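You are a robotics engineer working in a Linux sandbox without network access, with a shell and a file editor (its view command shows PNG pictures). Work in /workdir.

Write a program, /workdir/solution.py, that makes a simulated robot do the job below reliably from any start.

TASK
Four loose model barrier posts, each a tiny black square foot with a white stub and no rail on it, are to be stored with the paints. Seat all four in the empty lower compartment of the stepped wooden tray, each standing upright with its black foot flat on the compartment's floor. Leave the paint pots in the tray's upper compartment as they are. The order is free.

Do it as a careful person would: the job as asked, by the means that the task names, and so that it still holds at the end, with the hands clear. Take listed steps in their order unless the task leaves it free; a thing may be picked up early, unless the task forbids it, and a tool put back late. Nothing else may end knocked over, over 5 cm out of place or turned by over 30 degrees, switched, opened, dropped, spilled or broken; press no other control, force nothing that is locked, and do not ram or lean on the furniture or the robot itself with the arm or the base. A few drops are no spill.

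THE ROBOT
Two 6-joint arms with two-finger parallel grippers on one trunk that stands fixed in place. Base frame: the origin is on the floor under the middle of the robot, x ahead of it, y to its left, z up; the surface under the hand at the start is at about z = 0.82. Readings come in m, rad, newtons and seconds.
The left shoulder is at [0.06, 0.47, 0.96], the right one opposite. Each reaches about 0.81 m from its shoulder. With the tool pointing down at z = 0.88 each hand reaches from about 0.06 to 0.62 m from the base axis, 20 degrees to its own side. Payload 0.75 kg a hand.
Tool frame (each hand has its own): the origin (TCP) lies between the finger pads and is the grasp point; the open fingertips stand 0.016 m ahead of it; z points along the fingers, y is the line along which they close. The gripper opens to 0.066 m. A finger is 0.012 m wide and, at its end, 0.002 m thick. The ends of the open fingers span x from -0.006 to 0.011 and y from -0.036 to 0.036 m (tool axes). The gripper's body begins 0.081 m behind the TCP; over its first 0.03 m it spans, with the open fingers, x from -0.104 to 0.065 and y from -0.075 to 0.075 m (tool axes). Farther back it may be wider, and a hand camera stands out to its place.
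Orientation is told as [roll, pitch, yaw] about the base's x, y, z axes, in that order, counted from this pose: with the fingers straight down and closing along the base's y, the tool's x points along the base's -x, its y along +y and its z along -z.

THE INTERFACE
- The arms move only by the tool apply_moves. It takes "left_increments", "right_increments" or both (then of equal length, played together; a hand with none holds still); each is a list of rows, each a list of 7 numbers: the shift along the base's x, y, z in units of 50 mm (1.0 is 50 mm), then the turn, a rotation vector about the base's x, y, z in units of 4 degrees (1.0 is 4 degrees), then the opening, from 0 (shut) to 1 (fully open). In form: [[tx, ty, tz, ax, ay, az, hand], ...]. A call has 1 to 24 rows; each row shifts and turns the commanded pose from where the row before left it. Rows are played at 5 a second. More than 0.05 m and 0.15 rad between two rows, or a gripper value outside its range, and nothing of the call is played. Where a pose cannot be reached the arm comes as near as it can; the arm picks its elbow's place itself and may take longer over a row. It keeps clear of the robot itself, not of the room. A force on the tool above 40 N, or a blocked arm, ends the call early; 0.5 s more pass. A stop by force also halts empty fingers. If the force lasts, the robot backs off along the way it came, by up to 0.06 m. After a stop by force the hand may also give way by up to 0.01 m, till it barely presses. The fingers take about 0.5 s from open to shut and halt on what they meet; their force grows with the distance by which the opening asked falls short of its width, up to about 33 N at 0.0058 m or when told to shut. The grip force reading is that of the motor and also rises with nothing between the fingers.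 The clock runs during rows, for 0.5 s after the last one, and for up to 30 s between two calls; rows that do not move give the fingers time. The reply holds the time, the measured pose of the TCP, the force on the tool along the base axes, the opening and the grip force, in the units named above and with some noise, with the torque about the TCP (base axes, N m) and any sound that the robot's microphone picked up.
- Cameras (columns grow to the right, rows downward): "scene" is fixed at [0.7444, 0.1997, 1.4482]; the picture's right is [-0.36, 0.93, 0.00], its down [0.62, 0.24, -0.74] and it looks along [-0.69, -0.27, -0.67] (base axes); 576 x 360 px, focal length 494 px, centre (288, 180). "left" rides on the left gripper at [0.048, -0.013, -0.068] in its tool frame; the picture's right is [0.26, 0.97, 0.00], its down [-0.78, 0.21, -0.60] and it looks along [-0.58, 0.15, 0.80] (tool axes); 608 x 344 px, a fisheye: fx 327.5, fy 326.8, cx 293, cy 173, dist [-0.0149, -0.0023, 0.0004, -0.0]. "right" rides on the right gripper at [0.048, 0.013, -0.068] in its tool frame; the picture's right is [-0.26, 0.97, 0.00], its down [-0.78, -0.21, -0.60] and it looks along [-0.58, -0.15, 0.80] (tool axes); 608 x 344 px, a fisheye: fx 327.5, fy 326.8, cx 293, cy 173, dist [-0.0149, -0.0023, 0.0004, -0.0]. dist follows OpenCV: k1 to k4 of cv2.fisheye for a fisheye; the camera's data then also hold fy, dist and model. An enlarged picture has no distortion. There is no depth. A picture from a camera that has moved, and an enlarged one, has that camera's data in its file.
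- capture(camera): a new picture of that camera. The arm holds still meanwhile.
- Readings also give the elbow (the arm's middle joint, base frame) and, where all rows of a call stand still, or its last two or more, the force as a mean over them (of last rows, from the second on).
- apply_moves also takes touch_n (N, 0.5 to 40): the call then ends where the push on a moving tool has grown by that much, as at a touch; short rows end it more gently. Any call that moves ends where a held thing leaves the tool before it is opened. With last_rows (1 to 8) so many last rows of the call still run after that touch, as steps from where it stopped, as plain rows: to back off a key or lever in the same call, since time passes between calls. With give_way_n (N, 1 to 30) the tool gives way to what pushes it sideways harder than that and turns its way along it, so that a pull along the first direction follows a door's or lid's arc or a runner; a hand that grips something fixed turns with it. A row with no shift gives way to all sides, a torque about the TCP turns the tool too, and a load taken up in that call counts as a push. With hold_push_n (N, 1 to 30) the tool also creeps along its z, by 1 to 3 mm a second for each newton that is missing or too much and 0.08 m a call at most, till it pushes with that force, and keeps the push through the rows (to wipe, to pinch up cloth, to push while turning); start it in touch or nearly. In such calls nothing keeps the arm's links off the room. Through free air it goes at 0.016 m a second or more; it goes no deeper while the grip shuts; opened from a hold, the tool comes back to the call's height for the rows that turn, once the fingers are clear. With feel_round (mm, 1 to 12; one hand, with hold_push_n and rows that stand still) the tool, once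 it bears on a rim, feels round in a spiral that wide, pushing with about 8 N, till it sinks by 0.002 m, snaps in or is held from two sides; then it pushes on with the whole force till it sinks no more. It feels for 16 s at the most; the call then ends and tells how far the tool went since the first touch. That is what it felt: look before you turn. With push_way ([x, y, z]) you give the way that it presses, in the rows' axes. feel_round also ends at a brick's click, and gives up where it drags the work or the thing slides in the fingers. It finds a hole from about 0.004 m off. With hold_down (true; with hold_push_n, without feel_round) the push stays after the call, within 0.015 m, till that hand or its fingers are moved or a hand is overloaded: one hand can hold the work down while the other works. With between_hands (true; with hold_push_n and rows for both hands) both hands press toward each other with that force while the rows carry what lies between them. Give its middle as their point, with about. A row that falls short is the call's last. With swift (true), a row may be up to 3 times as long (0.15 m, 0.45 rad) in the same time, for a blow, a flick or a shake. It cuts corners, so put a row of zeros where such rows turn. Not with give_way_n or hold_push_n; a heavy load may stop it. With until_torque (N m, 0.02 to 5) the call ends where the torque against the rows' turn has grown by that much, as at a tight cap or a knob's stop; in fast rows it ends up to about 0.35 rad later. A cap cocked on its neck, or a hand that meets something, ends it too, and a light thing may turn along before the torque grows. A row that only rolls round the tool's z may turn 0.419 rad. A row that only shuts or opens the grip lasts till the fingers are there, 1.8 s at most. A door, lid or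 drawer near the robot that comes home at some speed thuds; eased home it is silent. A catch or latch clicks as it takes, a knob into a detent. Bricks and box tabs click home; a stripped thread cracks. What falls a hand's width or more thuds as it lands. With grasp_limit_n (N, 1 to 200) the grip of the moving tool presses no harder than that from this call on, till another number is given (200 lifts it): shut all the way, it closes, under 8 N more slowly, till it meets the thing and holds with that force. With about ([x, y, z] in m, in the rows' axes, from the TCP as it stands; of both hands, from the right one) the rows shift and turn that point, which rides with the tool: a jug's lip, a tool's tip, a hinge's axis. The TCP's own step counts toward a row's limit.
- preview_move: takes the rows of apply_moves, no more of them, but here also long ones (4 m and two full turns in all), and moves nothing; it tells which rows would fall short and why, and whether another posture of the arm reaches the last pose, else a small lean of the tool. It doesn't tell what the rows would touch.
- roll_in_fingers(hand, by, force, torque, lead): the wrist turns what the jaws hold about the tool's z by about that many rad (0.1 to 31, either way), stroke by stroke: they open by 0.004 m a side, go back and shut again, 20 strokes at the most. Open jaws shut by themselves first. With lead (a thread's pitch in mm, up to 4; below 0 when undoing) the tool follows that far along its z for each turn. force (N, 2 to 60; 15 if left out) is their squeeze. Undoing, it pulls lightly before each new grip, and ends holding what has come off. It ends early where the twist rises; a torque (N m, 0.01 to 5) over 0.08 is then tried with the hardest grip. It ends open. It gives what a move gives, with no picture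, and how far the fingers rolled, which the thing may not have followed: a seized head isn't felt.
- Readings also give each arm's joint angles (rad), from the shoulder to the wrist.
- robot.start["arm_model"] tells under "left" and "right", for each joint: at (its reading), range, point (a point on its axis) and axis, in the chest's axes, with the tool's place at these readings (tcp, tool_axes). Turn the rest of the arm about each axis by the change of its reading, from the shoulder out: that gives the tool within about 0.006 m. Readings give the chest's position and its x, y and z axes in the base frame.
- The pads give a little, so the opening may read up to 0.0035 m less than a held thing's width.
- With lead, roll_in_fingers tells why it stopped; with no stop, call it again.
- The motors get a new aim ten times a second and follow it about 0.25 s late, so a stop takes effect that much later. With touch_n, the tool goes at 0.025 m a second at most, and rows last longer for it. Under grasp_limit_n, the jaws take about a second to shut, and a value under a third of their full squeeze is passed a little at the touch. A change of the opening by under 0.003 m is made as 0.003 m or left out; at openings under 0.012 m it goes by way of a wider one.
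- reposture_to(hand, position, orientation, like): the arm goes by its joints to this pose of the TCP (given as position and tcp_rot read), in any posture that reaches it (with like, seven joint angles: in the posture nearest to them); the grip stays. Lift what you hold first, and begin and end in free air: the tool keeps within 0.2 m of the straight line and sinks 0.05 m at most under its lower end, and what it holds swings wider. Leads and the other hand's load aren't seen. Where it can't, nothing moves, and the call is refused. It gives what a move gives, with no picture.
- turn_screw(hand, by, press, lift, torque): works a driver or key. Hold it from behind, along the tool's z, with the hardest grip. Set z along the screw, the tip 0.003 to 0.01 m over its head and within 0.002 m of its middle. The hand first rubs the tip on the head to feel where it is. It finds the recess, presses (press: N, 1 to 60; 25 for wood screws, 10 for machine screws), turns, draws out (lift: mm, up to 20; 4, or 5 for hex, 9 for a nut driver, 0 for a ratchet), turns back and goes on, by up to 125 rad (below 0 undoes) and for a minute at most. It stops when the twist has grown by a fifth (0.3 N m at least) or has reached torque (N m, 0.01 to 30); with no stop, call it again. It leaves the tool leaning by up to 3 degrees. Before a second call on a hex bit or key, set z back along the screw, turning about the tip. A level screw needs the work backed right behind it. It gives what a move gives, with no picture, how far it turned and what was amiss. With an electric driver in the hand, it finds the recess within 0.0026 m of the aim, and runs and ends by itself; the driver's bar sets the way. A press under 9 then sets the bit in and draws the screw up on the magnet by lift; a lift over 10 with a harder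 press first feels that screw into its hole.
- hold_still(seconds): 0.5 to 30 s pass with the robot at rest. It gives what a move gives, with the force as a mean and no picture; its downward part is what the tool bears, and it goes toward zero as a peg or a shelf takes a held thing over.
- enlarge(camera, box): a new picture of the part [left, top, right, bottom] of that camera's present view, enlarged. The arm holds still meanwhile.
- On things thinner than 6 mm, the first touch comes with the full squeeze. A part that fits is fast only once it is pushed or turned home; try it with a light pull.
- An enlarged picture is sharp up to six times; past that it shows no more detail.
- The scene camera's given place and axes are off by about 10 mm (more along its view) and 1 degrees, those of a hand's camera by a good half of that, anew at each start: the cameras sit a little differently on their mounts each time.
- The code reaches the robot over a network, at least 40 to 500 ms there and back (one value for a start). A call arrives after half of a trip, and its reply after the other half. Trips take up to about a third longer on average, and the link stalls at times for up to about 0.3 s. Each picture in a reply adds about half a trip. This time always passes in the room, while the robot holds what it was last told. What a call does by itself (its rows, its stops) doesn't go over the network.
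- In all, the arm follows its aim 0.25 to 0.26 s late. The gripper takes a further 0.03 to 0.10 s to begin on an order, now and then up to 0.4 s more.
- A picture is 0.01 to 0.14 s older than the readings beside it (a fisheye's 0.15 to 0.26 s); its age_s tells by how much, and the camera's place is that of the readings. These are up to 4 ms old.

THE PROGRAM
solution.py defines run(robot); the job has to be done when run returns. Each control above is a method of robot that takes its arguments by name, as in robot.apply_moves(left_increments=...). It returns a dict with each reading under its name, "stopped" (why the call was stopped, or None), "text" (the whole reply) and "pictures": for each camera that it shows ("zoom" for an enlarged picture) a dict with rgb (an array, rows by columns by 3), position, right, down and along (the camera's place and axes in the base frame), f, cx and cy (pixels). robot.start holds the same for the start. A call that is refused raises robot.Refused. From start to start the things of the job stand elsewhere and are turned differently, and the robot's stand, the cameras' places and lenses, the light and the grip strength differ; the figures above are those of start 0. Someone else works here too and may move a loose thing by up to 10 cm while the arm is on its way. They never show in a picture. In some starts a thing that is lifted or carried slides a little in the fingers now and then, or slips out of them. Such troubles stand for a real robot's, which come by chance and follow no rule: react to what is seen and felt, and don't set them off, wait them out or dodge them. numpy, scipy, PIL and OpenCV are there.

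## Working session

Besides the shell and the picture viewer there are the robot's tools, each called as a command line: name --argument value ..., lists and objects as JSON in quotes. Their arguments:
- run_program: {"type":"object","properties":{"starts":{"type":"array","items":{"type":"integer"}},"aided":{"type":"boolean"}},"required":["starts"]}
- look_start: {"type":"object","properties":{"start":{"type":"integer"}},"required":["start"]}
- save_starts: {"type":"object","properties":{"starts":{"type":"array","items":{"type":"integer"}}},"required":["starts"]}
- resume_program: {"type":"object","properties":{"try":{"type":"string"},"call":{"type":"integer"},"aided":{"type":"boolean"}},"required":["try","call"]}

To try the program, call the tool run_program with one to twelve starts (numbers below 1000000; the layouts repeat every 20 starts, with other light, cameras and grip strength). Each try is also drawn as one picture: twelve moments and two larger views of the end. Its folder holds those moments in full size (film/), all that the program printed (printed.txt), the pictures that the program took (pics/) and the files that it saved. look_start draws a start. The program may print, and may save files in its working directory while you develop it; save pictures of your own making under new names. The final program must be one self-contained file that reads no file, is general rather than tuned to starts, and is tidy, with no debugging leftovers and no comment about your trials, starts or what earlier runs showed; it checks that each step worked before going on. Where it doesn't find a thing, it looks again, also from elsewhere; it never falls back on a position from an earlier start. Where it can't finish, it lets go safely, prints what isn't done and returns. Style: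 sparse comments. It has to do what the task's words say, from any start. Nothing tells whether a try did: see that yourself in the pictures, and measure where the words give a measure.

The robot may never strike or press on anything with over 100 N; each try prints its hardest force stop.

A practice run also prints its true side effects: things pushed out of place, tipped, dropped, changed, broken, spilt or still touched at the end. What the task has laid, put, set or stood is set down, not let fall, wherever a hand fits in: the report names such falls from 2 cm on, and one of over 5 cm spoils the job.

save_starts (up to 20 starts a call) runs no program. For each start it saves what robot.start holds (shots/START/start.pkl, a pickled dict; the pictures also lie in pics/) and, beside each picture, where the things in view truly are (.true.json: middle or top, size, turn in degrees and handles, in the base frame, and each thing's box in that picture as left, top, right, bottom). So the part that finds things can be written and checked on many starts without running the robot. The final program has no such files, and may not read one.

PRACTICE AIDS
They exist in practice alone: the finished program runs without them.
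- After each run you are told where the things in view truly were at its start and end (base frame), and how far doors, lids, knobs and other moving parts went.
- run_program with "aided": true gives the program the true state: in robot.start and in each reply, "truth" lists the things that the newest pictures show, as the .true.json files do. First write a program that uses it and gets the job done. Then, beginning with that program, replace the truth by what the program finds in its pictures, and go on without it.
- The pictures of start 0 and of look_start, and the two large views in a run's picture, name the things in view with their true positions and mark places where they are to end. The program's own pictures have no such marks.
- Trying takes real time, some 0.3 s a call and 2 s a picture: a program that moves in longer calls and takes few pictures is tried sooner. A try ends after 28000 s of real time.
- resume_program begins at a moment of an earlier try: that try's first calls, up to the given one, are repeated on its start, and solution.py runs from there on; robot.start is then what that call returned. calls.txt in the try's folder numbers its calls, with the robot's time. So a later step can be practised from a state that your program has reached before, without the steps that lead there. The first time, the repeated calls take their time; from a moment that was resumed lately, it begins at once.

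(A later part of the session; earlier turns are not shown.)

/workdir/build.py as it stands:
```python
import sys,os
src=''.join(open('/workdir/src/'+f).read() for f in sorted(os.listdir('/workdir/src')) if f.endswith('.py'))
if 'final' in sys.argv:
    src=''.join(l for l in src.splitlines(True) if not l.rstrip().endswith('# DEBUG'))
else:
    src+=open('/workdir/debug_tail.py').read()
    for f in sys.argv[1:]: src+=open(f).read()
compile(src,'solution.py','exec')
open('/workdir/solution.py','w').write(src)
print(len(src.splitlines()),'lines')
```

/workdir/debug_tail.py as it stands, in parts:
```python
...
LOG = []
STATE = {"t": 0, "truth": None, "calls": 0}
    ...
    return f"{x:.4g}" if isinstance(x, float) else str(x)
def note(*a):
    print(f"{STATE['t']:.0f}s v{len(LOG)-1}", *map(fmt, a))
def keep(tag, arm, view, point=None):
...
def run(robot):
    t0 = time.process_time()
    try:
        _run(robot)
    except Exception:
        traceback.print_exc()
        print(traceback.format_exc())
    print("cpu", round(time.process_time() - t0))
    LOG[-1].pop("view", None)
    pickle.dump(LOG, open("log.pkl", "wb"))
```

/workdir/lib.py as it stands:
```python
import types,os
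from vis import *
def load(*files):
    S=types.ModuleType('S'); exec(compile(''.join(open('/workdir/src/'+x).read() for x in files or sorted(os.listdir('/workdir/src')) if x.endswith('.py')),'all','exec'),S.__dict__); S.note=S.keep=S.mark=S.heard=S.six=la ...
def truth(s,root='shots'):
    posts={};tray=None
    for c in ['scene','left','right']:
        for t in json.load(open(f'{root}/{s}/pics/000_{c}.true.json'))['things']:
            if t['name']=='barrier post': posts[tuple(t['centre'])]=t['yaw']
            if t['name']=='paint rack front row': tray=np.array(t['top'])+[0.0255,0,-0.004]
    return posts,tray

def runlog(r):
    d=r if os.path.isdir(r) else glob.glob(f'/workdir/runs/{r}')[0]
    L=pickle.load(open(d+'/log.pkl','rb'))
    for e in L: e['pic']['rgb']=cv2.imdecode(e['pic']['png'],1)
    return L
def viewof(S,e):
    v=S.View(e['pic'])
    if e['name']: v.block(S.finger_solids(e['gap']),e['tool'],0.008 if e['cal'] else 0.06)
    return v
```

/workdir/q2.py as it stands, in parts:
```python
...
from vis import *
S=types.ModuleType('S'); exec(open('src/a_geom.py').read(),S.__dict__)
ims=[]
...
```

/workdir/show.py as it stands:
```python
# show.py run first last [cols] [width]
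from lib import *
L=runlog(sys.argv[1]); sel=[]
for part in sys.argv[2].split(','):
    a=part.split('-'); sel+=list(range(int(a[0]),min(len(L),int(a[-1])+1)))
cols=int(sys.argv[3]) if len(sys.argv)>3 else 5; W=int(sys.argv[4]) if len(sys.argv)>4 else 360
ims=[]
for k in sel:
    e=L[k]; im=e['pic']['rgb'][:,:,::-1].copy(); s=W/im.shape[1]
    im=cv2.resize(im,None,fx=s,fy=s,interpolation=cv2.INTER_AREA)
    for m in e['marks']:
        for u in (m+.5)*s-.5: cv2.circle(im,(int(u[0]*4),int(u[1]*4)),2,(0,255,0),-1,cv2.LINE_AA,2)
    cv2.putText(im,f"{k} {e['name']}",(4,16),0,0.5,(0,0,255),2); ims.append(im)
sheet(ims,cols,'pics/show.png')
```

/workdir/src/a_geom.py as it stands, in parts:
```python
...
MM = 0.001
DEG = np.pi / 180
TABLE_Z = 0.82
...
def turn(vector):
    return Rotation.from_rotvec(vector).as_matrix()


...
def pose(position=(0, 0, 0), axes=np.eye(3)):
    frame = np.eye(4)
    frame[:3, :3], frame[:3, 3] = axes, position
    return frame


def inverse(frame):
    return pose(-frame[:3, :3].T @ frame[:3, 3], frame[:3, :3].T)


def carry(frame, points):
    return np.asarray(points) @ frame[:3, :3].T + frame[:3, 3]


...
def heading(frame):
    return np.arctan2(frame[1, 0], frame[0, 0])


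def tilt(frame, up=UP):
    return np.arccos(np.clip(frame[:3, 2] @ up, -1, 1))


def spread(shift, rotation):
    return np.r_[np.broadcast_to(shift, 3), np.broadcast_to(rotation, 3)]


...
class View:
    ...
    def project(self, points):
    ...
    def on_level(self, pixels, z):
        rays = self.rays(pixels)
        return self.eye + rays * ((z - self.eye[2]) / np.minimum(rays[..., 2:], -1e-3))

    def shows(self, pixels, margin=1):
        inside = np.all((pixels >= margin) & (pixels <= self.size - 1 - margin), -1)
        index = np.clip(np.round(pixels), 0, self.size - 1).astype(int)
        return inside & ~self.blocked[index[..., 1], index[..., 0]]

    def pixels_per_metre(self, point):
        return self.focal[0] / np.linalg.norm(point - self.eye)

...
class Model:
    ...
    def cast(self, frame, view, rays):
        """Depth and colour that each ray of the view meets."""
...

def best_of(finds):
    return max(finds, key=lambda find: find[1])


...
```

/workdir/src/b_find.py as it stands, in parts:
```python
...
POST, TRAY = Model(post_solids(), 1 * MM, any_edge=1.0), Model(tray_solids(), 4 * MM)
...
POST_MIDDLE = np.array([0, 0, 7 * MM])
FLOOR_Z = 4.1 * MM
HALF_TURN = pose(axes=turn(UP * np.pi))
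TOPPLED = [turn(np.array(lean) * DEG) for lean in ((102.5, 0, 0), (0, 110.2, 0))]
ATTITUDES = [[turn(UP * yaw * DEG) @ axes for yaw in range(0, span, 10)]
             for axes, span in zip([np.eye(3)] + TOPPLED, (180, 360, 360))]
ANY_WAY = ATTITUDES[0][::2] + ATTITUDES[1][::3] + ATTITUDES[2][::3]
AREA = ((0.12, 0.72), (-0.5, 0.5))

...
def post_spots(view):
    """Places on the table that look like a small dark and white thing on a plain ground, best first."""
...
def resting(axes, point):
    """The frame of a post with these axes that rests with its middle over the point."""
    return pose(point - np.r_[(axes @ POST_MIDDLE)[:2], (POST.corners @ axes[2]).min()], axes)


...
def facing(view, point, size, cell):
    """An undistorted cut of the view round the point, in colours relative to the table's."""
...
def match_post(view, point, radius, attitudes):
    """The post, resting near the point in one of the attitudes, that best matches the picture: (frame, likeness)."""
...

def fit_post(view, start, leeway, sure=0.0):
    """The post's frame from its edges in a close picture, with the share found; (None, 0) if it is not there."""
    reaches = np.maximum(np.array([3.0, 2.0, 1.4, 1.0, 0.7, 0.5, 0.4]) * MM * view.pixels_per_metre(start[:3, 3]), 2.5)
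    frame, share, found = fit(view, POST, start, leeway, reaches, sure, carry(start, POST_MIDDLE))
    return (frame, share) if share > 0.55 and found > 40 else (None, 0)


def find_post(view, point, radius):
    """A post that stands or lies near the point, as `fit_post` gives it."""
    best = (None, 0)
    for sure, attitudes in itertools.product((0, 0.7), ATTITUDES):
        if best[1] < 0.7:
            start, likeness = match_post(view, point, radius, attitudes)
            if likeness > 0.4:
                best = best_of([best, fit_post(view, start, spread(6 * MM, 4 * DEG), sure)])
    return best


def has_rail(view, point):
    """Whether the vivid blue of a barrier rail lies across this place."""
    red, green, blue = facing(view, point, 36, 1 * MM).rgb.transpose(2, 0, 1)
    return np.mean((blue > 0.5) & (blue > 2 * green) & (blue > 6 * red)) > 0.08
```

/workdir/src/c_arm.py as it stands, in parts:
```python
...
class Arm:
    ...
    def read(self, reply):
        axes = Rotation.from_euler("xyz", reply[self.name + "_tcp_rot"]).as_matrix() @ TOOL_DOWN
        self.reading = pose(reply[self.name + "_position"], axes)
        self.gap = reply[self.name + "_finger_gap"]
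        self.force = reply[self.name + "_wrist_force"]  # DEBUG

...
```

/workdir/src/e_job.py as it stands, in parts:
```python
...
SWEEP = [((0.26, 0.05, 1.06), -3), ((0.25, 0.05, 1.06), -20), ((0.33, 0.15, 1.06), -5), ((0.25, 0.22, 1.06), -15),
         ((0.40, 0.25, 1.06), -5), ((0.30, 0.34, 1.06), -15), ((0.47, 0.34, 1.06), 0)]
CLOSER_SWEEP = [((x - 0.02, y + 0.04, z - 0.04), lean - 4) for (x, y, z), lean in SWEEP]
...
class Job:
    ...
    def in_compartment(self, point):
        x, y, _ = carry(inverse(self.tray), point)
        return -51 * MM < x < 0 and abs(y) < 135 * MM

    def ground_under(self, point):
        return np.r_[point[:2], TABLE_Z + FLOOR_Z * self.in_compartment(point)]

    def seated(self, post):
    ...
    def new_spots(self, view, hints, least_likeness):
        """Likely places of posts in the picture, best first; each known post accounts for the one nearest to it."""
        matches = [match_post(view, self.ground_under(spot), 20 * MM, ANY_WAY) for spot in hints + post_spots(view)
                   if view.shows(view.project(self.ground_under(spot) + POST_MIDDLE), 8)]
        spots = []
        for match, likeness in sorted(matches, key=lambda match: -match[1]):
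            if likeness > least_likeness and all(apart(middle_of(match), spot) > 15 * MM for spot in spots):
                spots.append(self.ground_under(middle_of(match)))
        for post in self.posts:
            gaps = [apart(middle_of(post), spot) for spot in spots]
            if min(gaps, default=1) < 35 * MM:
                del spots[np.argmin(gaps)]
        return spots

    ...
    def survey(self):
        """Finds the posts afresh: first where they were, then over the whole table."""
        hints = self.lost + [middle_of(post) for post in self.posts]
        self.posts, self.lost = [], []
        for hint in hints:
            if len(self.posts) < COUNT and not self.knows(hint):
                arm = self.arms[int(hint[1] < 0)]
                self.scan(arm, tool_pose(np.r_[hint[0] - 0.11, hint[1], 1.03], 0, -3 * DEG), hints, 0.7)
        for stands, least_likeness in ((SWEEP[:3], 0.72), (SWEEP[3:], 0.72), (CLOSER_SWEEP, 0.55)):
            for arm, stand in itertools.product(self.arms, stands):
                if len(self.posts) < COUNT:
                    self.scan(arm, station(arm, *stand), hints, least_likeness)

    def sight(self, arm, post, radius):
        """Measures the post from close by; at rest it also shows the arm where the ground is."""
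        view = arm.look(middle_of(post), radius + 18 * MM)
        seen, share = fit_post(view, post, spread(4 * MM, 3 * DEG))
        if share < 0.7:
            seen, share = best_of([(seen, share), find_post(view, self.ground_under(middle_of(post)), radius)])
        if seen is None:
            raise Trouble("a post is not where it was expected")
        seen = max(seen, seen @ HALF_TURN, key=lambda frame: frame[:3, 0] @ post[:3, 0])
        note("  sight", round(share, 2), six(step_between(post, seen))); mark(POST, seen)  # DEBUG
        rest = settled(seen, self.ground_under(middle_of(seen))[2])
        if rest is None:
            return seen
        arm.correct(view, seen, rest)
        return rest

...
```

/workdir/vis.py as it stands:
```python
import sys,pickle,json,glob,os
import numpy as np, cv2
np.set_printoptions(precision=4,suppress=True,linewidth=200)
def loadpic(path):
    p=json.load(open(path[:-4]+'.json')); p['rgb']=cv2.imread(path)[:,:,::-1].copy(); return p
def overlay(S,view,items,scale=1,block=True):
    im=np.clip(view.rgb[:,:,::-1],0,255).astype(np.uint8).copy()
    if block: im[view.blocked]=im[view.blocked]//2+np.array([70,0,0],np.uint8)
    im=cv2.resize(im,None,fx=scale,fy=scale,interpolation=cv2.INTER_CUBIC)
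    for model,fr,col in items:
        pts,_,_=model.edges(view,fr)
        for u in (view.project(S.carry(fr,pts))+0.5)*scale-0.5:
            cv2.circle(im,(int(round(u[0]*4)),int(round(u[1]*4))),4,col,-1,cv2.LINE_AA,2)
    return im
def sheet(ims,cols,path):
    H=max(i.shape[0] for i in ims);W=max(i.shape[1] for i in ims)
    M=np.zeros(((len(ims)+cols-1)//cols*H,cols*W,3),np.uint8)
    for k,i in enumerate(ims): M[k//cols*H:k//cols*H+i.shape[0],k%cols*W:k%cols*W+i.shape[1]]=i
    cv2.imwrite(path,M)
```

```bash
cd /workdir; for s in 7 16 3; do echo == $s; grep "DROP\|survey\|choose\|Looking\|target\|!!\|While" runs/014_start$s/printed.txt | cut -c1-150 | head -40; done
```

```text
== 7
59s v12 survey <406 185 820 h80 t0.0> <367 1 820 h10 t0.0> <435 241 820 h27 t0.0> <464 -230 820 h147 t0.0>
59s v12 choose <406 185 820 h80 t0.0> 0.4 left lean 18 narrow False
81s v15 target <-27 90 4 h-1 t0.0> 0.3
86s v15 target <-27 90 4 h-1 t0.0> 0.3
101s v22 choose <367 1 820 h10 t0.0> 0.4 right lean 18 narrow False
Looking again: a post is not where it was expected.
160s v31 survey <352 56 820 h15 t0.0> <429 230 820 h26 t0.0> <462 -232 820 h147 t0.0> <475 90 824 h-1 t0.0>
160s v31 choose <352 56 820 h15 t0.0> 0.8 right lean 18 narrow False
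186s v35 target <-27 -90 4 h-0 t0.0> 0.3
189s v35 DROP wall (0, 1, 0) 10
Looking again: dropped on purpose.
211s v42 survey <436 240 820 h27 t0.0> <463 -230 820 h147 t0.0> <475 90 824 h-1 t0.0> <425 -84 820 h2 t0.0>
211s v42 choose <436 240 820 h27 t0.0> 1.6 left lean 18 narrow False
245s v45 target <-27 40 4 h-180 t0.0> 1.6
264s v52 choose <463 -230 820 h147 t0.0> 0.4 right lean 18 narrow False
287s v55 target <-27 -90 4 h-0 t0.0> 0.3
309s v62 choose <425 -84 820 h2 t0.0> 1.5 right lean 24 narrow False
322s v66 target <-27 -50 4 h0 t0.0> 2.1
366s v79 survey <476 41 824 h0 t0.0> <476 89 824 h-1 t0.0> <474 -87 824 h-0 t0.0> <475 -45 824 h0 t0.0>
== 16
69s v13 survey <315 -164 820 h39 t0.0> <232 138 820 h3 t0.0> <232 35 820 h137 t0.0> <207 76 820 h2 t0.0>
69s v13 choose <315 -164 820 h39 t0.0> 0.4 right lean 18 narrow False
Looking again: a post is not where it was expected.
97s v19 survey <232 36 820 h137 t0.0> <233 139 820 h2 t0.0> <206 77 820 h3 t0.0> <350 -224 820 h37 t0.0>
97s v19 choose <232 36 820 h137 t0.0> 0.4 left lean 18 narrow False
122s v22 target <-27 90 4 h180 t0.0> 0.3
125s v22 DROP wall (0, 1, 0) 0
Looking again: dropped on purpose.
166s v30 survey <232 138 820 h3 t0.0> <204 76 820 h3 t0.0> <351 -223 820 h38 t0.0> <328 129 829 h-31 t110.2>
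166s v30 choose <232 138 820 h3 t0.0> 0.4 left lean 18 narrow False
188s v34 DROP here (1, 0, 0) -55
Looking again: dropped on purpose.
288s v49 survey <231 144 820 h18 t0.0> <351 -223 820 h38 t0.0> <329 130 829 h-32 t110.2> <206 77 820 h2 t0.0>
288s v49 choose <231 144 820 h18 t0.0> 0.4 left lean 18 narrow False
309s v52 target <-27 90 4 h-0 t0.0> 0.3
313s v52 DROP tray (1, 0, 0) 55
Looking again: dropped on purpose.
362s v60 survey <373 138 824 h170 t0.0> <350 -223 820 h37 t0.0> <205 76 820 h3 t0.0> <328 129 829 h-32 t110.2>
362s v60 choose <350 -223 820 h37 t0.0> 0.4 right lean 18 narrow False
384s v64 target <-27 -90 4 h0 t0.0> 0.4
403s v71 choose <205 76 820 h3 t0.0> 1.2 left lean 18 narrow False
Looking again: a post is not where it was expected.
492s v80 survey <204 76 820 h2 t0.0> <373 -38 824 h0 t0.0> <372 138 824 h170 t0.0> <329 129 829 h-31 t110.2>
492s v80 choose <204 76 820 h2 t0.0> 1.2 left lean 18 narrow False
518s v83 target <-27 40 4 h-0 t0.0> 1.2
531s v90 choose <329 129 829 h-31 t110.2> 32.4 left lean 72 narrow False
Looking again: a post has moved.
577s v97 survey <374 87 824 h-0 t0.0> <372 138 824 h170 t0.0> <373 -38 824 h-0 t0.0> <329 129 829 h-32 t110.2>
577s v97 choose <329 129 829 h-32 t110.2> 35.4 left lean 84 narrow False
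618s v101 target <-124 -50 5 h0 t30.0> 34.3
649s v108 choose <283 -5 820 h1 t0.0> 1.2 right lean 18 narrow False
678s v111 target <-27 -40 4 h-0 t0.0> 1.2
716s v124 survey <372 10 824 h-0 t0.0> <372 138 824 h170 t0.0> <375 87 824 h-0 t0.0> <373 -39 824 h-0 t0.0>
== 3
36s v9 survey <287 -46 820 h39 t0.0> <342 -148 820 h152 t0.0> <324 135 820 h-0 t0.0> <314 92 820 h50 t0.0>
36s v9 choose <287 -46 820 h39 t0.0> 0.4 right lean 18 narrow False
63s v13 target <-27 -90 4 h-180 t0.0> 0.3
88s v20 choose <342 -148 820 h152 t0.0> 1.8 right lean 24 narrow False
110s v24 target <-27 -50 4 h0 t0.0> 2.2
120s v24 target <-27 -50 4 h0 t0.0> 2.2
137s v31 choose <324 135 820 h-0 t0.0> 0.4 left lean 18 narrow False
164s v36 target <-27 90 4 h-180 t0.0> 0.3
173s v36 DROP wall (0, 1, 0) -10
Looking again: dropped on purpose.
193s v42 survey <314 91 820 h50 t0.0> <424 1 824 h0 t0.0> <426 -37 824 h-0 t0.0> <398 142 820 h-0 t0.0>
193s v42 choose <314 91 820 h50 t0.0> 1 left lean 18 narrow False
221s v45 target <-27 50 4 h-0 t0.0> 1
240s v52 choose <398 142 820 h-0 t0.0> 4.9 left lean 12 narrow True
Looking again: a post is not where it was expected.
337s v67 survey <422 99 824 h0 t0.0> <423 1 824 h0 t0.0> <425 -37 824 h0 t0.0> <398 141 820 h-0 t0.0>
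337s v67 choose <398 141 820 h-0 t0.0> 5.4 left lean 6 narrow True
Looking again: a post is not where it was expected.
449s v82 survey <423 99 824 h0 t0.0> <424 1 824 h0 t0.0> <425 -37 824 h-0 t0.0> <399 141 820 h0 t0.0>
449s v82 choose <399 141 820 h0 t0.0> 6.8 left lean 24 narrow True
Looking again: a post is not where it was expected.
566s v97 survey <422 99 824 h0 t0.0> <424 1 824 h0 t0.0> <425 -37 824 h-0 t0.0> <398 141 820 h0 t0.0>
566s v97 choose <398 141 820 h0 t0.0> 7.2 left lean 0 narrow True
Looking again: a post is not where it was expected.
688s v112 survey <423 99 824 h0 t0.0> <424 1 824 h0 t0.0> <425 -37 824 h-0 t0.0> <398 141 820 h-0 t0.0>
688s v112 choose <398 141 820 h-0 t0.0> 7.7 left lean 36 narrow True
Looking again: a post is not where it was expected.
807s v128 survey <423 99 824 h0 t0.0> <424 1 824 h0 t0.0> <425 -37 824 h-0 t0.0> <399 142 820 h0 t0.0>
807s v128 choose <399 142 820 h0 t0.0> 12.8 left lean 12 narrow True
Looking again: a post is not where it was expected.
917s v143 survey <423 99 824 h0 t0.0> <424 1 824 h0 t0.0> <425 -37 824 h0 t0.0> <398 141 820 h-0 t0.0>
917s v143 choose <398 141 820 h-0 t0.0> 12.9 left lean -6 narrow True
Looking again: a post is not where it was expected.
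1012s v157 survey <423 99 824 h0 t0.0> <424 1 824 h0 t0.0> <425 -37 824 h-0 t0.0> <400 148 824 h-0 t0.0>
```

```bash
cd /workdir && grep -n "v7[0-3] \|v9[0-2] \|v9[89] " runs/014_start16/printed.txt | cut -c1-150; python3 show.py runs/014_start16 72,91,98,81 4 450
```

```text
106:399s v70   held 0.78 [-0.0 -0.0 -0.1 0.1 -0.2 0.1] gap 0.0104
107:399s v70   miss [-0.4 -2.3 -1.0 -0.5 0.5 -0.2]
108:403s v71   sight 0.69 [-0.3 2.9 0.1 0.2 0.8 0.3]
109:403s v71 choose <205 76 820 h3 t0.0> 1.2 left lean 18 narrow False
111:461s v73   anchor 0.81 change [-4.0 1.3 4.0 0.5 1.1 0.5] error [-7.3 -2.8 8.9 -2.3 4.1 0.4]
138:531s v90   sight 0.84 [2.3 -1.2 0.7 0.0 -0.4 0.2]
139:531s v90 choose <329 129 829 h-31 t110.2> 32.4 left lean 72 narrow False
140:548s v91   sight 0.83 [2.3 -3.6 -1.6 -69.1 46.8 -26.8]
142:562s v92   anchor 0.73 change [-3.3 -2.6 3.7 0.5 -2.9 -1.1] error [-4.7 -3.9 6.4 -2.8 3.7 0.5]
150:608s v98   sight 0.79 [-1.1 -3.6 4.6 -0.1 1.0 -1.1]
151:612s v99   sight 0.9 [-0.1 -0.5 -0.3 -0.0 0.0 -0.4]
152:612s v99   miss [0.6 0.7 2.1 -0.4 -0.0 0.0]
```

View /workdir/pics/show.png

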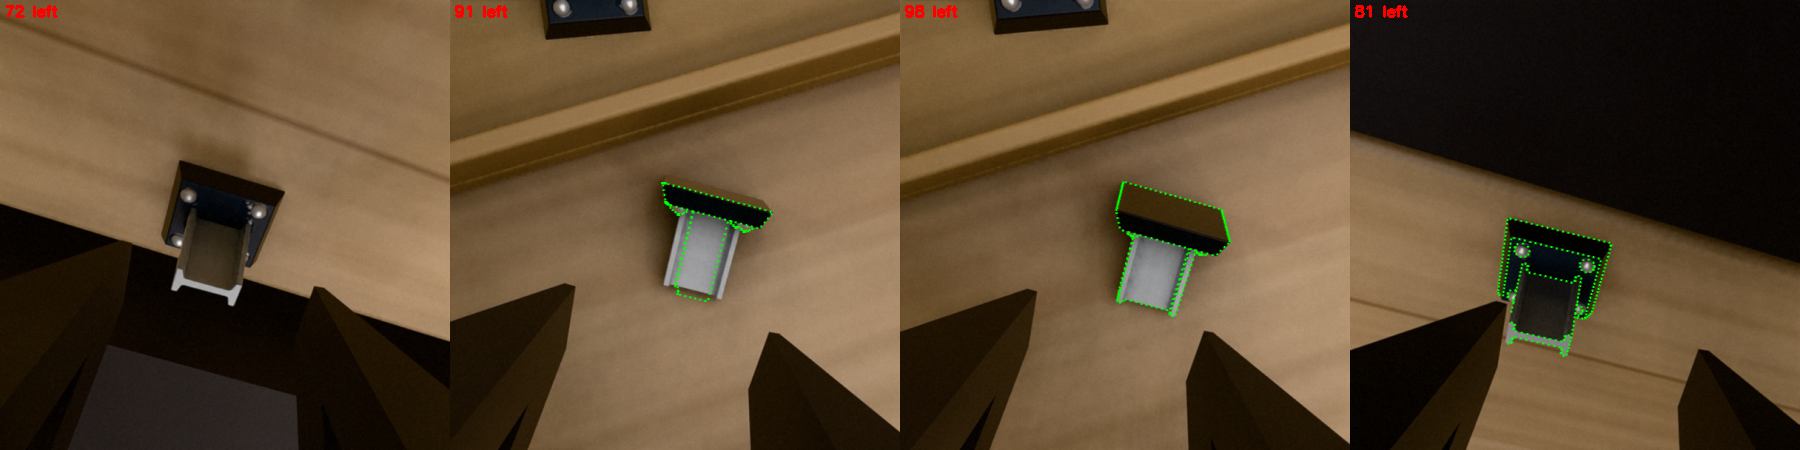

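```bash
cd /workdir && python3 - <<'E'
p='src/b_find.py'; s=open(p).read()
a=s.index('def find_post'); b=s.index('def has_rail')
s=s[:a]+'''def find_post(view, point, radius):
    """A post that stands or lies near the point, as `fit_post` gives it."""
    matches = [match_post(view, point, radius, attitudes) for attitudes in ATTITUDES]
    best = (None, 0)
    for sure in (0, 0.7):
        if best[1] < 0.7:
            best = best_of([best] + [fit_post(view, start, spread(6 * MM, 4 * DEG), sure)
                                     for start, likeness in matches if likeness > 0.4])
    return best


'''+s[b:]
s=s.replace("FLOOR_Z = 4.1 * MM\n","FLOOR_Z, RIM_Z = 4.1 * MM, 15.4 * MM\n")
s=s.replace("def fit_post(view, start, leeway, sure=0.0):","def fit_post(view, start, leeway, sure):")
open(p,'w').write(s)
p='src/e_job.py'; s=open(p).read()
s=s.replace('''        return -51 * MM < x < 0 and abs(y) < 135 * MM

    def ground_under(self, point):
        return np.r_[point[:2], TABLE_Z + FLOOR_Z * self.in_compartment(point)]
''','''        return -46 * MM < x < 0 and abs(y) < 131 * MM

    def ground_under(self, point):
        x, y, _ = carry(inverse(self.tray), point)
        on_rim = -59 * MM < x < -46 * MM and abs(y) < 139 * MM
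        return np.r_[point[:2], TABLE_Z + FLOOR_Z * self.in_compartment(point) + RIM_Z * on_rim]
''')
s=s.replace("seen, share = fit_post(view, post, spread(4 * MM, 3 * DEG))\n        if share < 0.7:","seen, share = fit_post(view, post, spread(radius / 3, 3 * DEG), 0.7)\n        if share < 0.65:")
open(p,'w').write(s)
E
cat > q18.py <<'E'
from lib import *
import time
S=load(); MM=1e-3; DEG=np.pi/180
def f(x): return None if x is None else f"<{x[0,3]*1e3:.0f} {x[1,3]*1e3:.0f} {x[2,3]*1e3:.0f} h{np.degrees(S.heading(x)):.0f} t{np.degrees(S.tilt(x)):.0f}>"
L=runlog('runs/014_start16')
for k,ax in ((72,S.turn(S.UP*3*DEG)),(91,S.turn(S.UP*-31*DEG)@S.TOPPLED[1])):
    e=L[k]; v=viewof(S,e); p=np.r_[e['point'][:2],0.82]
    for att in S.ATTITUDES:
        m,l=S.match_post(v,p,0.02,att); fr,sh=S.fit_post(v,m,S.spread(6*MM,4*DEG),0); print(k,round(l,2),f(m),f(fr),round(sh,2))
    for a in (ax,S.turn(S.UP*np.pi)@ax):
        t=time.time(); fr,sh=S.fit_post(v,S.resting(a,p),S.spread(6.7*MM,3*DEG),0.7); print('direct',f(fr),sh,time.time()-t)
E
python3 q18.py
```

```text
72 0.43 <166 67 820 h100 t0> None 0
72 0.57 <216 82 830 h90 t102> None 0
72 0.56 <175 67 829 h40 t110> None 0
direct <206 81 822 h0 t2> 0.8346279395698765 3.418660879135132
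direct <206 81 822 h-180 t2> 0.8346279395698765 3.1856637001037598
91 0.4 <340 129 820 h170 t0> None 0
91 0.68 <331 126 830 h-120 t102> <331 125 828 h-121 t105> 0.83
91 0.71 <331 126 829 h-30 t110> <331 125 830 h-32 t111> 0.82
direct None 0 2.589197874069214
direct <331 125 830 h-32 t111> 0.8235803414108139 3.0341732501983643
```

```bash
cd /workdir && cat > q19.py <<'E'
from lib import *
import time
S=load(); MM=1e-3; DEG=np.pi/180
def f(x): return None if x is None else f"<{x[0,3]*1e3:.0f} {x[1,3]*1e3:.0f} h{np.degrees(S.heading(x)):.0f}>"
def match(view, point, radius, attitudes, ks):
    cell, size = 0.6 * MM, 60
    middle = point + S.POST_MIDDLE
    wide, small = S.facing(view, middle, size + 2 * int(radius / cell) + 10, cell), S.facing(view, middle, size, cell)
    blur = max(0.8, 0.6 / (cell * view.pixels_per_metre(point)))
    out=[[] for k in ks]
    for axes in attitudes:
        frame = S.resting(axes, point)
        drawn = S.POST.cast(frame, view, small.grid.reshape(-1, 3))[1].reshape(size, size, 3)
        drawn = cv2.GaussianBlur(drawn.astype(np.float32), (0, 0), blur)
        for o,k in zip(out,ks):
            M=np.float32([[1/3,-k],[1/3,0],[1/3,k]])
            _, likeness, _, corner = cv2.minMaxLoc(cv2.matchTemplate(wide.rgb@M, drawn@M, cv2.TM_CCOEFF_NORMED))
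            o.append((S.pose(wide.on_level(np.array(corner) + (size - 1) / 2, middle[2]) - middle) @ frame, likeness))
    return [S.best_of(o) for o in out]
ks=(0.4,1,1.6,2.5)
if sys.argv[1]=='a':
  for r,kk in (('014_start16',(72,91,98,81)),('013_start12',(35,60,87,91,99,116,125)),('013_start7',(131,132,152,229))):
    L=runlog('runs/'+r)
    for k in kk:
        e=L[k]; v=viewof(S,e); p=np.r_[e['point'][:2],0.82]
        R=[match(v,p,0.02,att,ks) for att in S.ATTITUDES]
        print(r,k,' | '.join(' '.join(f'{R[c][i][1]:.2f}' for c in range(3)) for i in range(len(ks))),flush=True)
else:
  T=[];C=[]
  for r,s,last in (('runs/011_start2',2,20),('runs/011_start12',12,21),('runs/014_start16',16,13),('runs/014_start7',7,12)):
    L=runlog(r); posts=np.array(list(truth(s)[0]))
    for k,e in enumerate(L[:last+1]):
        if e['tag']!='full' or e['gap']<0.06 or not e['cal'] or k<5: continue
        v=viewof(S,e)
        for sp in S.post_spots(v):
            if not v.shows(v.project(sp+S.POST_MIDDLE),8): continue
            d=np.linalg.norm((posts-sp)[:,:2],axis=1).min()
            l=[m[1] for m in match(v,sp,0.02,S.ANY_WAY,ks)]
            if d<0.022: T.append(l)
            elif d>0.045: C.append(l)
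  print(len(T),len(C)); print(np.round(np.percentile(T,[0,5,15,50],axis=0),2)); print(np.round(np.percentile(C,[50,90,97,100],axis=0),2))
E
(timeout 550 python3 q19.py a > o1.txt & timeout 550 python3 q19.py b > o2.txt; wait); cat o1.txt o2.txt
```

```text
014_start16 72 0.43 0.58 0.56 | 0.40 0.53 0.54 | 0.41 0.49 0.51 | 0.44 0.43 0.45
014_start16 91 0.40 0.68 0.71 | 0.28 0.66 0.76 | 0.34 0.65 0.81 | 0.45 0.64 0.84
014_start16 98 0.37 0.69 0.77 | 0.30 0.66 0.78 | 0.34 0.63 0.80 | 0.44 0.62 0.82
014_start16 81 0.77 0.70 0.74 | 0.76 0.66 0.69 | 0.75 0.60 0.62 | 0.73 0.51 0.51
013_start12 35 0.64 0.66 0.68 | 0.67 0.60 0.62 | 0.71 0.53 0.54 | 0.76 0.45 0.45
013_start12 60 0.64 0.65 0.67 | 0.67 0.59 0.61 | 0.71 0.52 0.53 | 0.76 0.46 0.45
013_start12 87 0.47 0.82 0.92 | 0.41 0.80 0.92 | 0.43 0.79 0.93 | 0.50 0.79 0.93
013_start12 91 0.46 0.72 0.80 | 0.36 0.73 0.83 | 0.41 0.75 0.86 | 0.49 0.77 0.89
013_start12 99 0.56 0.72 0.80 | 0.44 0.73 0.83 | 0.32 0.74 0.86 | 0.45 0.75 0.89
013_start12 116 0.53 0.77 0.76 | 0.40 0.74 0.81 | 0.37 0.73 0.84 | 0.48 0.72 0.87
013_start12 125 0.54 0.77 0.79 | 0.40 0.75 0.82 | 0.40 0.73 0.84 | 0.49 0.72 0.86
013_start7 131 0.62 0.88 0.94 | 0.53 0.85 0.93 | 0.45 0.81 0.92 | 0.44 0.77 0.91
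013_start7 132 0.53 0.77 0.77 | 0.42 0.76 0.81 | 0.34 0.75 0.84 | 0.46 0.74 0.87
013_start7 152 0.46 0.77 0.85 | 0.34 0.74 0.87 | 0.38 0.72 0.89 | 0.50 0.70 0.91
013_start7 229 0.42 0.49 0.72 | 0.28 0.47 0.73 | 0.34 0.47 0.74 | 0.44 0.48 0.75
48 291
[[0.6  0.56 0.5  0.44]
 [0.69 0.59 0.53 0.57]
 [0.85 0.83 0.82 0.78]
 [0.91 0.91 0.9  0.9 ]]
[[0.55 0.49 0.46 0.44]
 [0.63 0.58 0.56 0.58]
 [0.67 0.62 0.59 0.66]
 [0.72 0.67 0.63 0.7 ]]
```

```bash
cd /workdir && python3 - <<'E'
p='src/b_find.py'; s=open(p).read()
a=s.index('def find_post'); b=s.index('def has_rail')
s=s[:a]+'''def find_post(view, point, radius):
    """A post that stands or lies near the point, as `fit_post` gives it."""
    matches = ranked(match_post(view, point, radius, attitudes) for attitudes in ATTITUDES)
    best = (None, 0)
    for sure, (start, likeness) in itertools.product((0, 0.7), matches):
        if best[1] < 0.7 and likeness > max(0.35, matches[0][1] - 0.12):
            best = best_of([best, fit_post(view, start, spread(6 * MM, 4 * DEG), sure)])
    return best


'''+s[b:]
s=s.replace('''        drawn = cv2.GaussianBlur(drawn.astype(np.float32), (0, 0), blur)
        _, likeness, _, corner = cv2.minMaxLoc(cv2.matchTemplate(wide.rgb, drawn, cv2.TM_CCOEFF_NORMED))
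''','''        drawn = cv2.GaussianBlur(drawn.astype(np.float32), (0, 0), blur)
        scores = cv2.matchTemplate(wide.rgb @ TONES, drawn @ TONES, cv2.TM_CCOEFF_NORMED)
        _, likeness, _, corner = cv2.minMaxLoc(scores)
''')
s=s.replace('''AREA = (''','''TONES = np.float32([[1 / 3, -1.6], [1 / 3, 0], [1 / 3, 1.6]])  # from colours to brightness and whiteness
AREA = (''')
open(p,'w').write(s)
p='src/a_geom.py'; s=open(p).read()
s=s.replace('''def best_of(finds):
    return max(finds, key=lambda find: find[1])
''','''def ranked(finds):
    return sorted(finds, key=lambda find: -find[1])


def best_of(finds):
    return ranked(finds)[0]
''')
open(p,'w').write(s)
p='src/e_job.py'; s=open(p).read()
s=s.replace("sorted(matches, key=lambda match: -match[1])","ranked(matches)")
s=s.replace("hints, 0.7)","hints, 0.62)").replace("((SWEEP[:3], 0.72), (SWEEP[3:], 0.72), (CLOSER_SWEEP, 0.55))","((SWEEP[:3], 0.62), (SWEEP[3:], 0.62), (CLOSER_SWEEP, 0.5))")
open(p,'w').write(s)
E
python3 build.py; python3 - <<'E'
import re
s=open('/workdir/debug_tail.py').read()
if 'QUIET' not in s:
    s=s.replace('''def note(*a):
    print(f"{STATE['t']:.0f}s v{len(LOG)-1}", *map(fmt, a))''','''QUIET = []
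def note(*a):
    QUIET.append(" ".join([f"{STATE['t']:.0f}s v{len(LOG)-1}", *map(fmt, a)]))
def print(*a, _p=print):
    QUIET.append(" ".join(map(str, a))); _p(*a)''')
    s=s.replace('''    pickle.dump(LOG''','''    open("notes.txt", "w").write("\\n".join(QUIET) + "\\n")
    pickle.dump(LOG''')
    open('/workdir/debug_tail.py','w').write(s)
E
python3 build.py
```

```text
1172 lines
1176 lines
```

run_program --starts '[0,1,6,10,11,13]' --aided true

```text
start 0: the program ran to its end; ended at 319 s after 140 calls; force stops 0; side effects: none; picture: runs/015_start0/film.png
truly, at the start (base frame, m): barrier post middle [0.347, 0.171, 0.829], turned 13.0 degrees; paint rack front row top [0.374, 0.0, 0.824], turned -90.0 degrees; barrier post middle [0.26, -0.092, 0.829], turned -123.0 degrees; barrier post middle [0.206, -0.06, 0.829], turned -53.0 degrees; barrier post middle [0.277, -0.132, 0.829], turned -88.0 degrees; yellow ochre pot lid middle [0.428, 0.104, 0.908], turned -100.0 degrees; red oxide pot lid middle [0.428, 0.052, 0.908], turned -93.0 degrees; moss green pot lid middle [0.428, 0.0, 0.908], turned -86.0 degrees; yellow ochre paint pot middle [0.428, 0.104, 0.885], turned -100.0 degrees; red oxide paint pot middle [0.428, 0.052, 0.885], turned -93.0 degrees; moss green paint pot middle [0.427, 0.0, 0.885], turned -86.0 degrees; slate blue pot lid middle [0.427, -0.052, 0.908], turned -79.0 degrees; dusty sand pot lid middle [0.427, -0.104, 0.908], turned -102.0 degrees; slate blue paint pot middle [0.427, -0.052, 0.885], turned -79.0 degrees; paint rack middle [0.4, 0.0, 0.852], turned -90.0 degrees; dusty sand paint pot middle [0.427, -0.104, 0.885], turned -102.0 degrees
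truly, at the end (base frame, m): barrier post middle [0.373, 0.087, 0.834], turned 180.0 degrees; paint rack front row top [0.374, 0.0, 0.824], turned -90.0 degrees; barrier post middle [0.375, -0.088, 0.834], turned 180.0 degrees; barrier post middle [0.373, 0.038, 0.834], turned 0.0 degrees; barrier post middle [0.374, -0.05, 0.834], turned 0.0 degrees; diorama base board middle [0.31, 0.48, 0.824], turned -90.0 degrees; ruler middle [0.48, 0.48, 0.821], turned -90.0 degrees; dusty sand pot lid middle [0.427, -0.104, 0.908], turned -102.0 degrees; yellow ochre pot lid middle [0.427, 0.104, 0.908], turned -100.0 degrees; dusty sand paint pot middle [0.427, -0.104, 0.885], turned -102.0 degrees; sanding block middle [0.53, 0.26, 0.835], turned 0.0 degrees; yellow ochre paint pot middle [0.427, 0.104, 0.885], turned -100.0 degrees; glued barrier post middle [0.58, -0.409, 0.832], turned -100.0 degrees; glued barrier rail middle [0.59, -0.341, 0.836], turned -106.0 degrees; slate blue pot lid middle [0.427, -0.052, 0.908], turned -79.0 degrees; red oxide pot lid middle [0.427, 0.052, 0.908], turned -93.0 degrees
Looking again: a post is not where it was expected.
All four posts stand in the tray's lower compartment.
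cpu 158

start 1: the program ran to its end; ended at 385 s after 159 calls; force stops 0; side effects: none; picture: runs/015_start1/film.png
truly, at the start (base frame, m): barrier post middle [0.384, 0.202, 0.829], turned -87.0 degrees; paint rack front row top [0.474, 0.0, 0.824], turned -90.0 degrees; barrier post middle [0.306, 0.037, 0.829], turned 25.0 degrees; barrier post middle [0.342, -0.123, 0.829], turned -117.0 degrees; barrier post middle [0.398, -0.179, 0.829], turned 71.0 degrees; dusty sand pot lid middle [0.528, -0.104, 0.908], turned -102.0 degrees; yellow ochre pot lid middle [0.528, 0.104, 0.908], turned -100.0 degrees; red oxide pot lid middle [0.528, 0.052, 0.908], turned -93.0 degrees; dusty sand paint pot middle [0.527, -0.104, 0.885], turned -102.0 degrees; yellow ochre paint pot middle [0.527, 0.104, 0.885], turned -100.0 degrees; slate blue pot lid middle [0.528, -0.052, 0.908], turned -79.0 degrees; red oxide paint pot middle [0.527, 0.052, 0.885], turned -93.0 degrees; moss green pot lid middle [0.528, 0.0, 0.908], turned -86.0 degrees; slate blue paint pot middle [0.527, -0.052, 0.885], turned -79.0 degrees; moss green paint pot middle [0.527, 0.0, 0.885], turned -86.0 degrees; paint rack middle [0.5, 0.0, 0.852], turned -90.0 degrees
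truly, at the end (base frame, m): barrier post middle [0.475, 0.038, 0.834], turned -180.0 degrees; paint rack front row top [0.475, 0.0, 0.824], turned -90.0 degrees; barrier post middle [0.474, 0.088, 0.834], turned 0.0 degrees; barrier post middle [0.476, -0.088, 0.834], turned -180.0 degrees; barrier post middle [0.474, -0.05, 0.834], turned 180.0 degrees; diorama base board middle [0.41, 0.48, 0.824], turned -90.0 degrees; ruler middle [0.58, 0.48, 0.821], turned -90.0 degrees; dusty sand pot lid middle [0.528, -0.104, 0.908], turned -102.0 degrees; yellow ochre pot lid middle [0.528, 0.104, 0.908], turned -100.0 degrees; dusty sand paint pot middle [0.528, -0.104, 0.885], turned -102.0 degrees
Looking again: a post is not where it was expected.
Looking again: a post is not where it was expected.
All four posts stand in the tray's lower compartment.
cpu 171

start 6: the program ran to its end; ended at 299 s after 129 calls; force stops 0; side effects: none; picture: runs/015_start6/film.png
truly, at the start (base frame, m): barrier post middle [0.434, 0.248, 0.829], turned 21.0 degrees; paint rack front row top [0.425, 0.05, 0.824], turned -90.0 degrees; barrier post middle [0.344, 0.097, 0.829], turned 167.0 degrees; barrier post middle [0.315, 0.141, 0.829], turned 164.0 degrees; barrier post middle [0.319, -0.073, 0.829], turned -88.0 degrees; dusty sand pot lid middle [0.477, -0.054, 0.908], turned -102.0 degrees; slate blue pot lid middle [0.477, -0.002, 0.908], turned -79.0 degrees; moss green pot lid middle [0.478, 0.05, 0.908], turned -86.0 degrees; dusty sand paint pot middle [0.477, -0.054, 0.885], turned -102.0 degrees; slate blue paint pot middle [0.477, -0.002, 0.885], turned -79.0 degrees; moss green paint pot middle [0.478, 0.05, 0.885], turned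 -86.0 degrees; red oxide pot lid middle [0.478, 0.102, 0.908], turned -93.0 degrees; red oxide paint pot middle [0.478, 0.102, 0.885], turned -93.0 degrees; paint rack middle [0.45, 0.05, 0.852], turned -90.0 degrees; yellow ochre pot lid middle [0.478, 0.154, 0.908], turned -100.0 degrees; yellow ochre paint pot middle [0.478, 0.154, 0.885], turned -100.0 degrees
truly, at the end (base frame, m): barrier post middle [0.425, 0.139, 0.834], turned 0.0 degrees; paint rack front row top [0.425, 0.05, 0.824], turned -90.0 degrees; barrier post middle [0.425, 0.059, 0.834], turned -180.0 degrees; barrier post middle [0.426, 0.098, 0.834], turned 0.0 degrees; barrier post middle [0.425, -0.039, 0.834], turned -180.0 degrees; diorama base board middle [0.36, 0.53, 0.824], turned -90.0 degrees; yellow ochre pot lid middle [0.478, 0.154, 0.908], turned -100.0 degrees; yellow ochre paint pot middle [0.478, 0.154, 0.885], turned -100.0 degrees; ruler middle [0.53, 0.53, 0.821], turned -90.0 degrees; red oxide pot lid middle [0.478, 0.102, 0.908], turned -93.0 degrees; sanding block middle [0.58, 0.31, 0.835], turned 0.0 degrees; red oxide paint pot middle [0.478, 0.102, 0.885], turned -93.0 degrees
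All four posts stand in the tray's lower compartment.
cpu 101

start 10: the program ran to its end; ended at 309 s after 138 calls; force stops 0; side effects: none; picture: runs/015_start10/film.png
truly, at the start (base frame, m): barrier post middle [0.34, 0.146, 0.829], turned -149.0 degrees; paint rack front row top [0.424, 0.0, 0.824], turned -90.0 degrees; barrier post middle [0.303, -0.013, 0.829], turned 8.0 degrees; barrier post middle [0.318, 0.09, 0.829], turned 74.0 degrees; barrier post middle [0.456, -0.189, 0.829], turned 91.0 degrees; yellow ochre pot lid middle [0.478, 0.104, 0.908], turned -100.0 degrees; dusty sand pot lid middle [0.477, -0.104, 0.908], turned -102.0 degrees; red oxide pot lid middle [0.478, 0.052, 0.908], turned -93.0 degrees; slate blue pot lid middle [0.477, -0.052, 0.908], turned -79.0 degrees; yellow ochre paint pot middle [0.478, 0.104, 0.885], turned -100.0 degrees; dusty sand paint pot middle [0.477, -0.104, 0.885], turned -102.0 degrees; red oxide paint pot middle [0.478, 0.052, 0.885], turned -93.0 degrees; moss green pot lid middle [0.478, 0.0, 0.908], turned -86.0 degrees; slate blue paint pot middle [0.477, -0.052, 0.885], turned -79.0 degrees; moss green paint pot middle [0.477, 0.0, 0.885], turned -86.0 degrees; paint rack middle [0.45, 0.0, 0.852], turned -90.0 degrees
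truly, at the end (base frame, m): barrier post middle [0.425, 0.04, 0.834], turned 180.0 degrees; paint rack front row top [0.424, 0.0, 0.824], turned -90.0 degrees; barrier post middle [0.427, -0.087, 0.834], turned 0.0 degrees; barrier post middle [0.424, 0.087, 0.834], turned 0.0 degrees; barrier post middle [0.425, -0.038, 0.834], turned 0.0 degrees; diorama base board middle [0.36, 0.48, 0.824], turned -90.0 degrees; ruler middle [0.53, 0.48, 0.821], turned -90.0 degrees; dusty sand pot lid middle [0.477, -0.104, 0.908], turned -102.0 degrees; yellow ochre pot lid middle [0.477, 0.104, 0.908], turned -100.0 degrees; dusty sand paint pot middle [0.477, -0.104, 0.885], turned -102.0 degrees; yellow ochre paint pot middle [0.477, 0.104, 0.885], turned -100.0 degrees; sanding block middle [0.58, 0.26, 0.835], turned 0.0 degrees
Looking again: a post is not where it was expected.
All four posts stand in the tray's lower compartment.
cpu 150

start 11: the program ran to its end; ended at 302 s after 136 calls; force stops 0; side effects: none; picture: runs/015_start11/film.png
truly, at the start (base frame, m): barrier post middle [0.388, 0.223, 0.829], turned -16.0 degrees; paint rack front row top [0.474, 0.0, 0.824], turned -90.0 degrees; barrier post middle [0.358, 0.134, 0.829], turned 79.0 degrees; barrier post middle [0.306, -0.095, 0.829], turned -107.0 degrees; barrier post middle [0.427, -0.223, 0.829], turned -41.0 degrees; dusty sand pot lid middle [0.528, -0.104, 0.908], turned -102.0 degrees; yellow ochre pot lid middle [0.528, 0.104, 0.908], turned -100.0 degrees; slate blue pot lid middle [0.528, -0.052, 0.908], turned -79.0 degrees; red oxide pot lid middle [0.528, 0.052, 0.908], turned -93.0 degrees; dusty sand paint pot middle [0.527, -0.104, 0.885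], turned -102.0 degrees; yellow ochre paint pot middle [0.527, 0.104, 0.885], turned -100.0 degrees; slate blue paint pot middle [0.527, -0.052, 0.885], turned -79.0 degrees; red oxide paint pot middle [0.527, 0.052, 0.885], turned -93.0 degrees; moss green pot lid middle [0.528, 0.0, 0.908], turned -86.0 degrees; moss green paint pot middle [0.527, 0.0, 0.885], turned -86.0 degrees; paint rack middle [0.5, 0.0, 0.852], turned -90.0 degrees
truly, at the end (base frame, m): barrier post middle [0.474, 0.048, 0.834], turned -180.0 degrees; paint rack front row top [0.475, 0.0, 0.824], turned -90.0 degrees; barrier post middle [0.474, 0.089, 0.834], turned 0.0 degrees; barrier post middle [0.475, -0.09, 0.834], turned -180.0 degrees; barrier post middle [0.475, -0.048, 0.834], turned 1.0 degrees; diorama base board middle [0.41, 0.48, 0.824], turned -90.0 degrees; ruler middle [0.58, 0.48, 0.821], turned -90.0 degrees; yellow ochre pot lid middle [0.528, 0.104, 0.908], turned -100.0 degrees
All four posts stand in the tray's lower compartment.
cpu 110

start 13: the program ran to its end; ended at 377 s after 165 calls; force stops 0; side effects: none; picture: runs/015_start13/film.png
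truly, at the start (base frame, m): barrier post middle [0.28, 0.009, 0.829], turned -32.0 degrees; paint rack front row top [0.424, 0.0, 0.824], turned -90.0 degrees; barrier post middle [0.356, 0.084, 0.829], turned 148.0 degrees; barrier post middle [0.333, 0.019, 0.829], turned -5.0 degrees; barrier post middle [0.349, -0.117, 0.829], turned -143.0 degrees; yellow ochre pot lid middle [0.478, 0.104, 0.908], turned -100.0 degrees; yellow ochre paint pot middle [0.477, 0.104, 0.885], turned -100.0 degrees; dusty sand pot lid middle [0.478, -0.104, 0.908], turned -102.0 degrees; red oxide pot lid middle [0.478, 0.052, 0.908], turned -93.0 degrees; slate blue pot lid middle [0.478, -0.052, 0.908], turned -79.0 degrees; dusty sand paint pot middle [0.477, -0.104, 0.885], turned -102.0 degrees; red oxide paint pot middle [0.477, 0.052, 0.885], turned -93.0 degrees; slate blue paint pot middle [0.477, -0.052, 0.885], turned -79.0 degrees; moss green pot lid middle [0.478, 0.0, 0.908], turned -86.0 degrees; moss green paint pot middle [0.477, 0.0, 0.885], turned -86.0 degrees; sanding block middle [0.58, 0.26, 0.835], turned 0.0 degrees
truly, at the end (base frame, m): barrier post middle [0.425, 0.088, 0.834], turned 0.0 degrees; paint rack front row top [0.425, 0.0, 0.824], turned -90.0 degrees; barrier post middle [0.424, 0.007, 0.834], turned 180.0 degrees; barrier post middle [0.424, -0.09, 0.834], turned 0.0 degrees; barrier post middle [0.424, 0.047, 0.834], turned 0.0 degrees; diorama base board middle [0.36, 0.48, 0.824], turned -90.0 degrees; ruler middle [0.53, 0.48, 0.821], turned -90.0 degrees; dusty sand pot lid middle [0.478, -0.104, 0.908], turned -102.0 degrees; yellow ochre pot lid middle [0.478, 0.104, 0.908], turned -100.0 degrees; yellow ochre paint pot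 middle [0.478, 0.104, 0.885], turned -100.0 degrees; sanding block middle [0.58, 0.26, 0.835], turned 0.0 degrees; slate blue pot lid middle [0.478, -0.052, 0.908], turned -79.0 degrees
Looking again: a post is not where it was expected.
Looking again: the post is not seen between the fingers.
All four posts stand in the tray's lower compartment.
cpu 179
```

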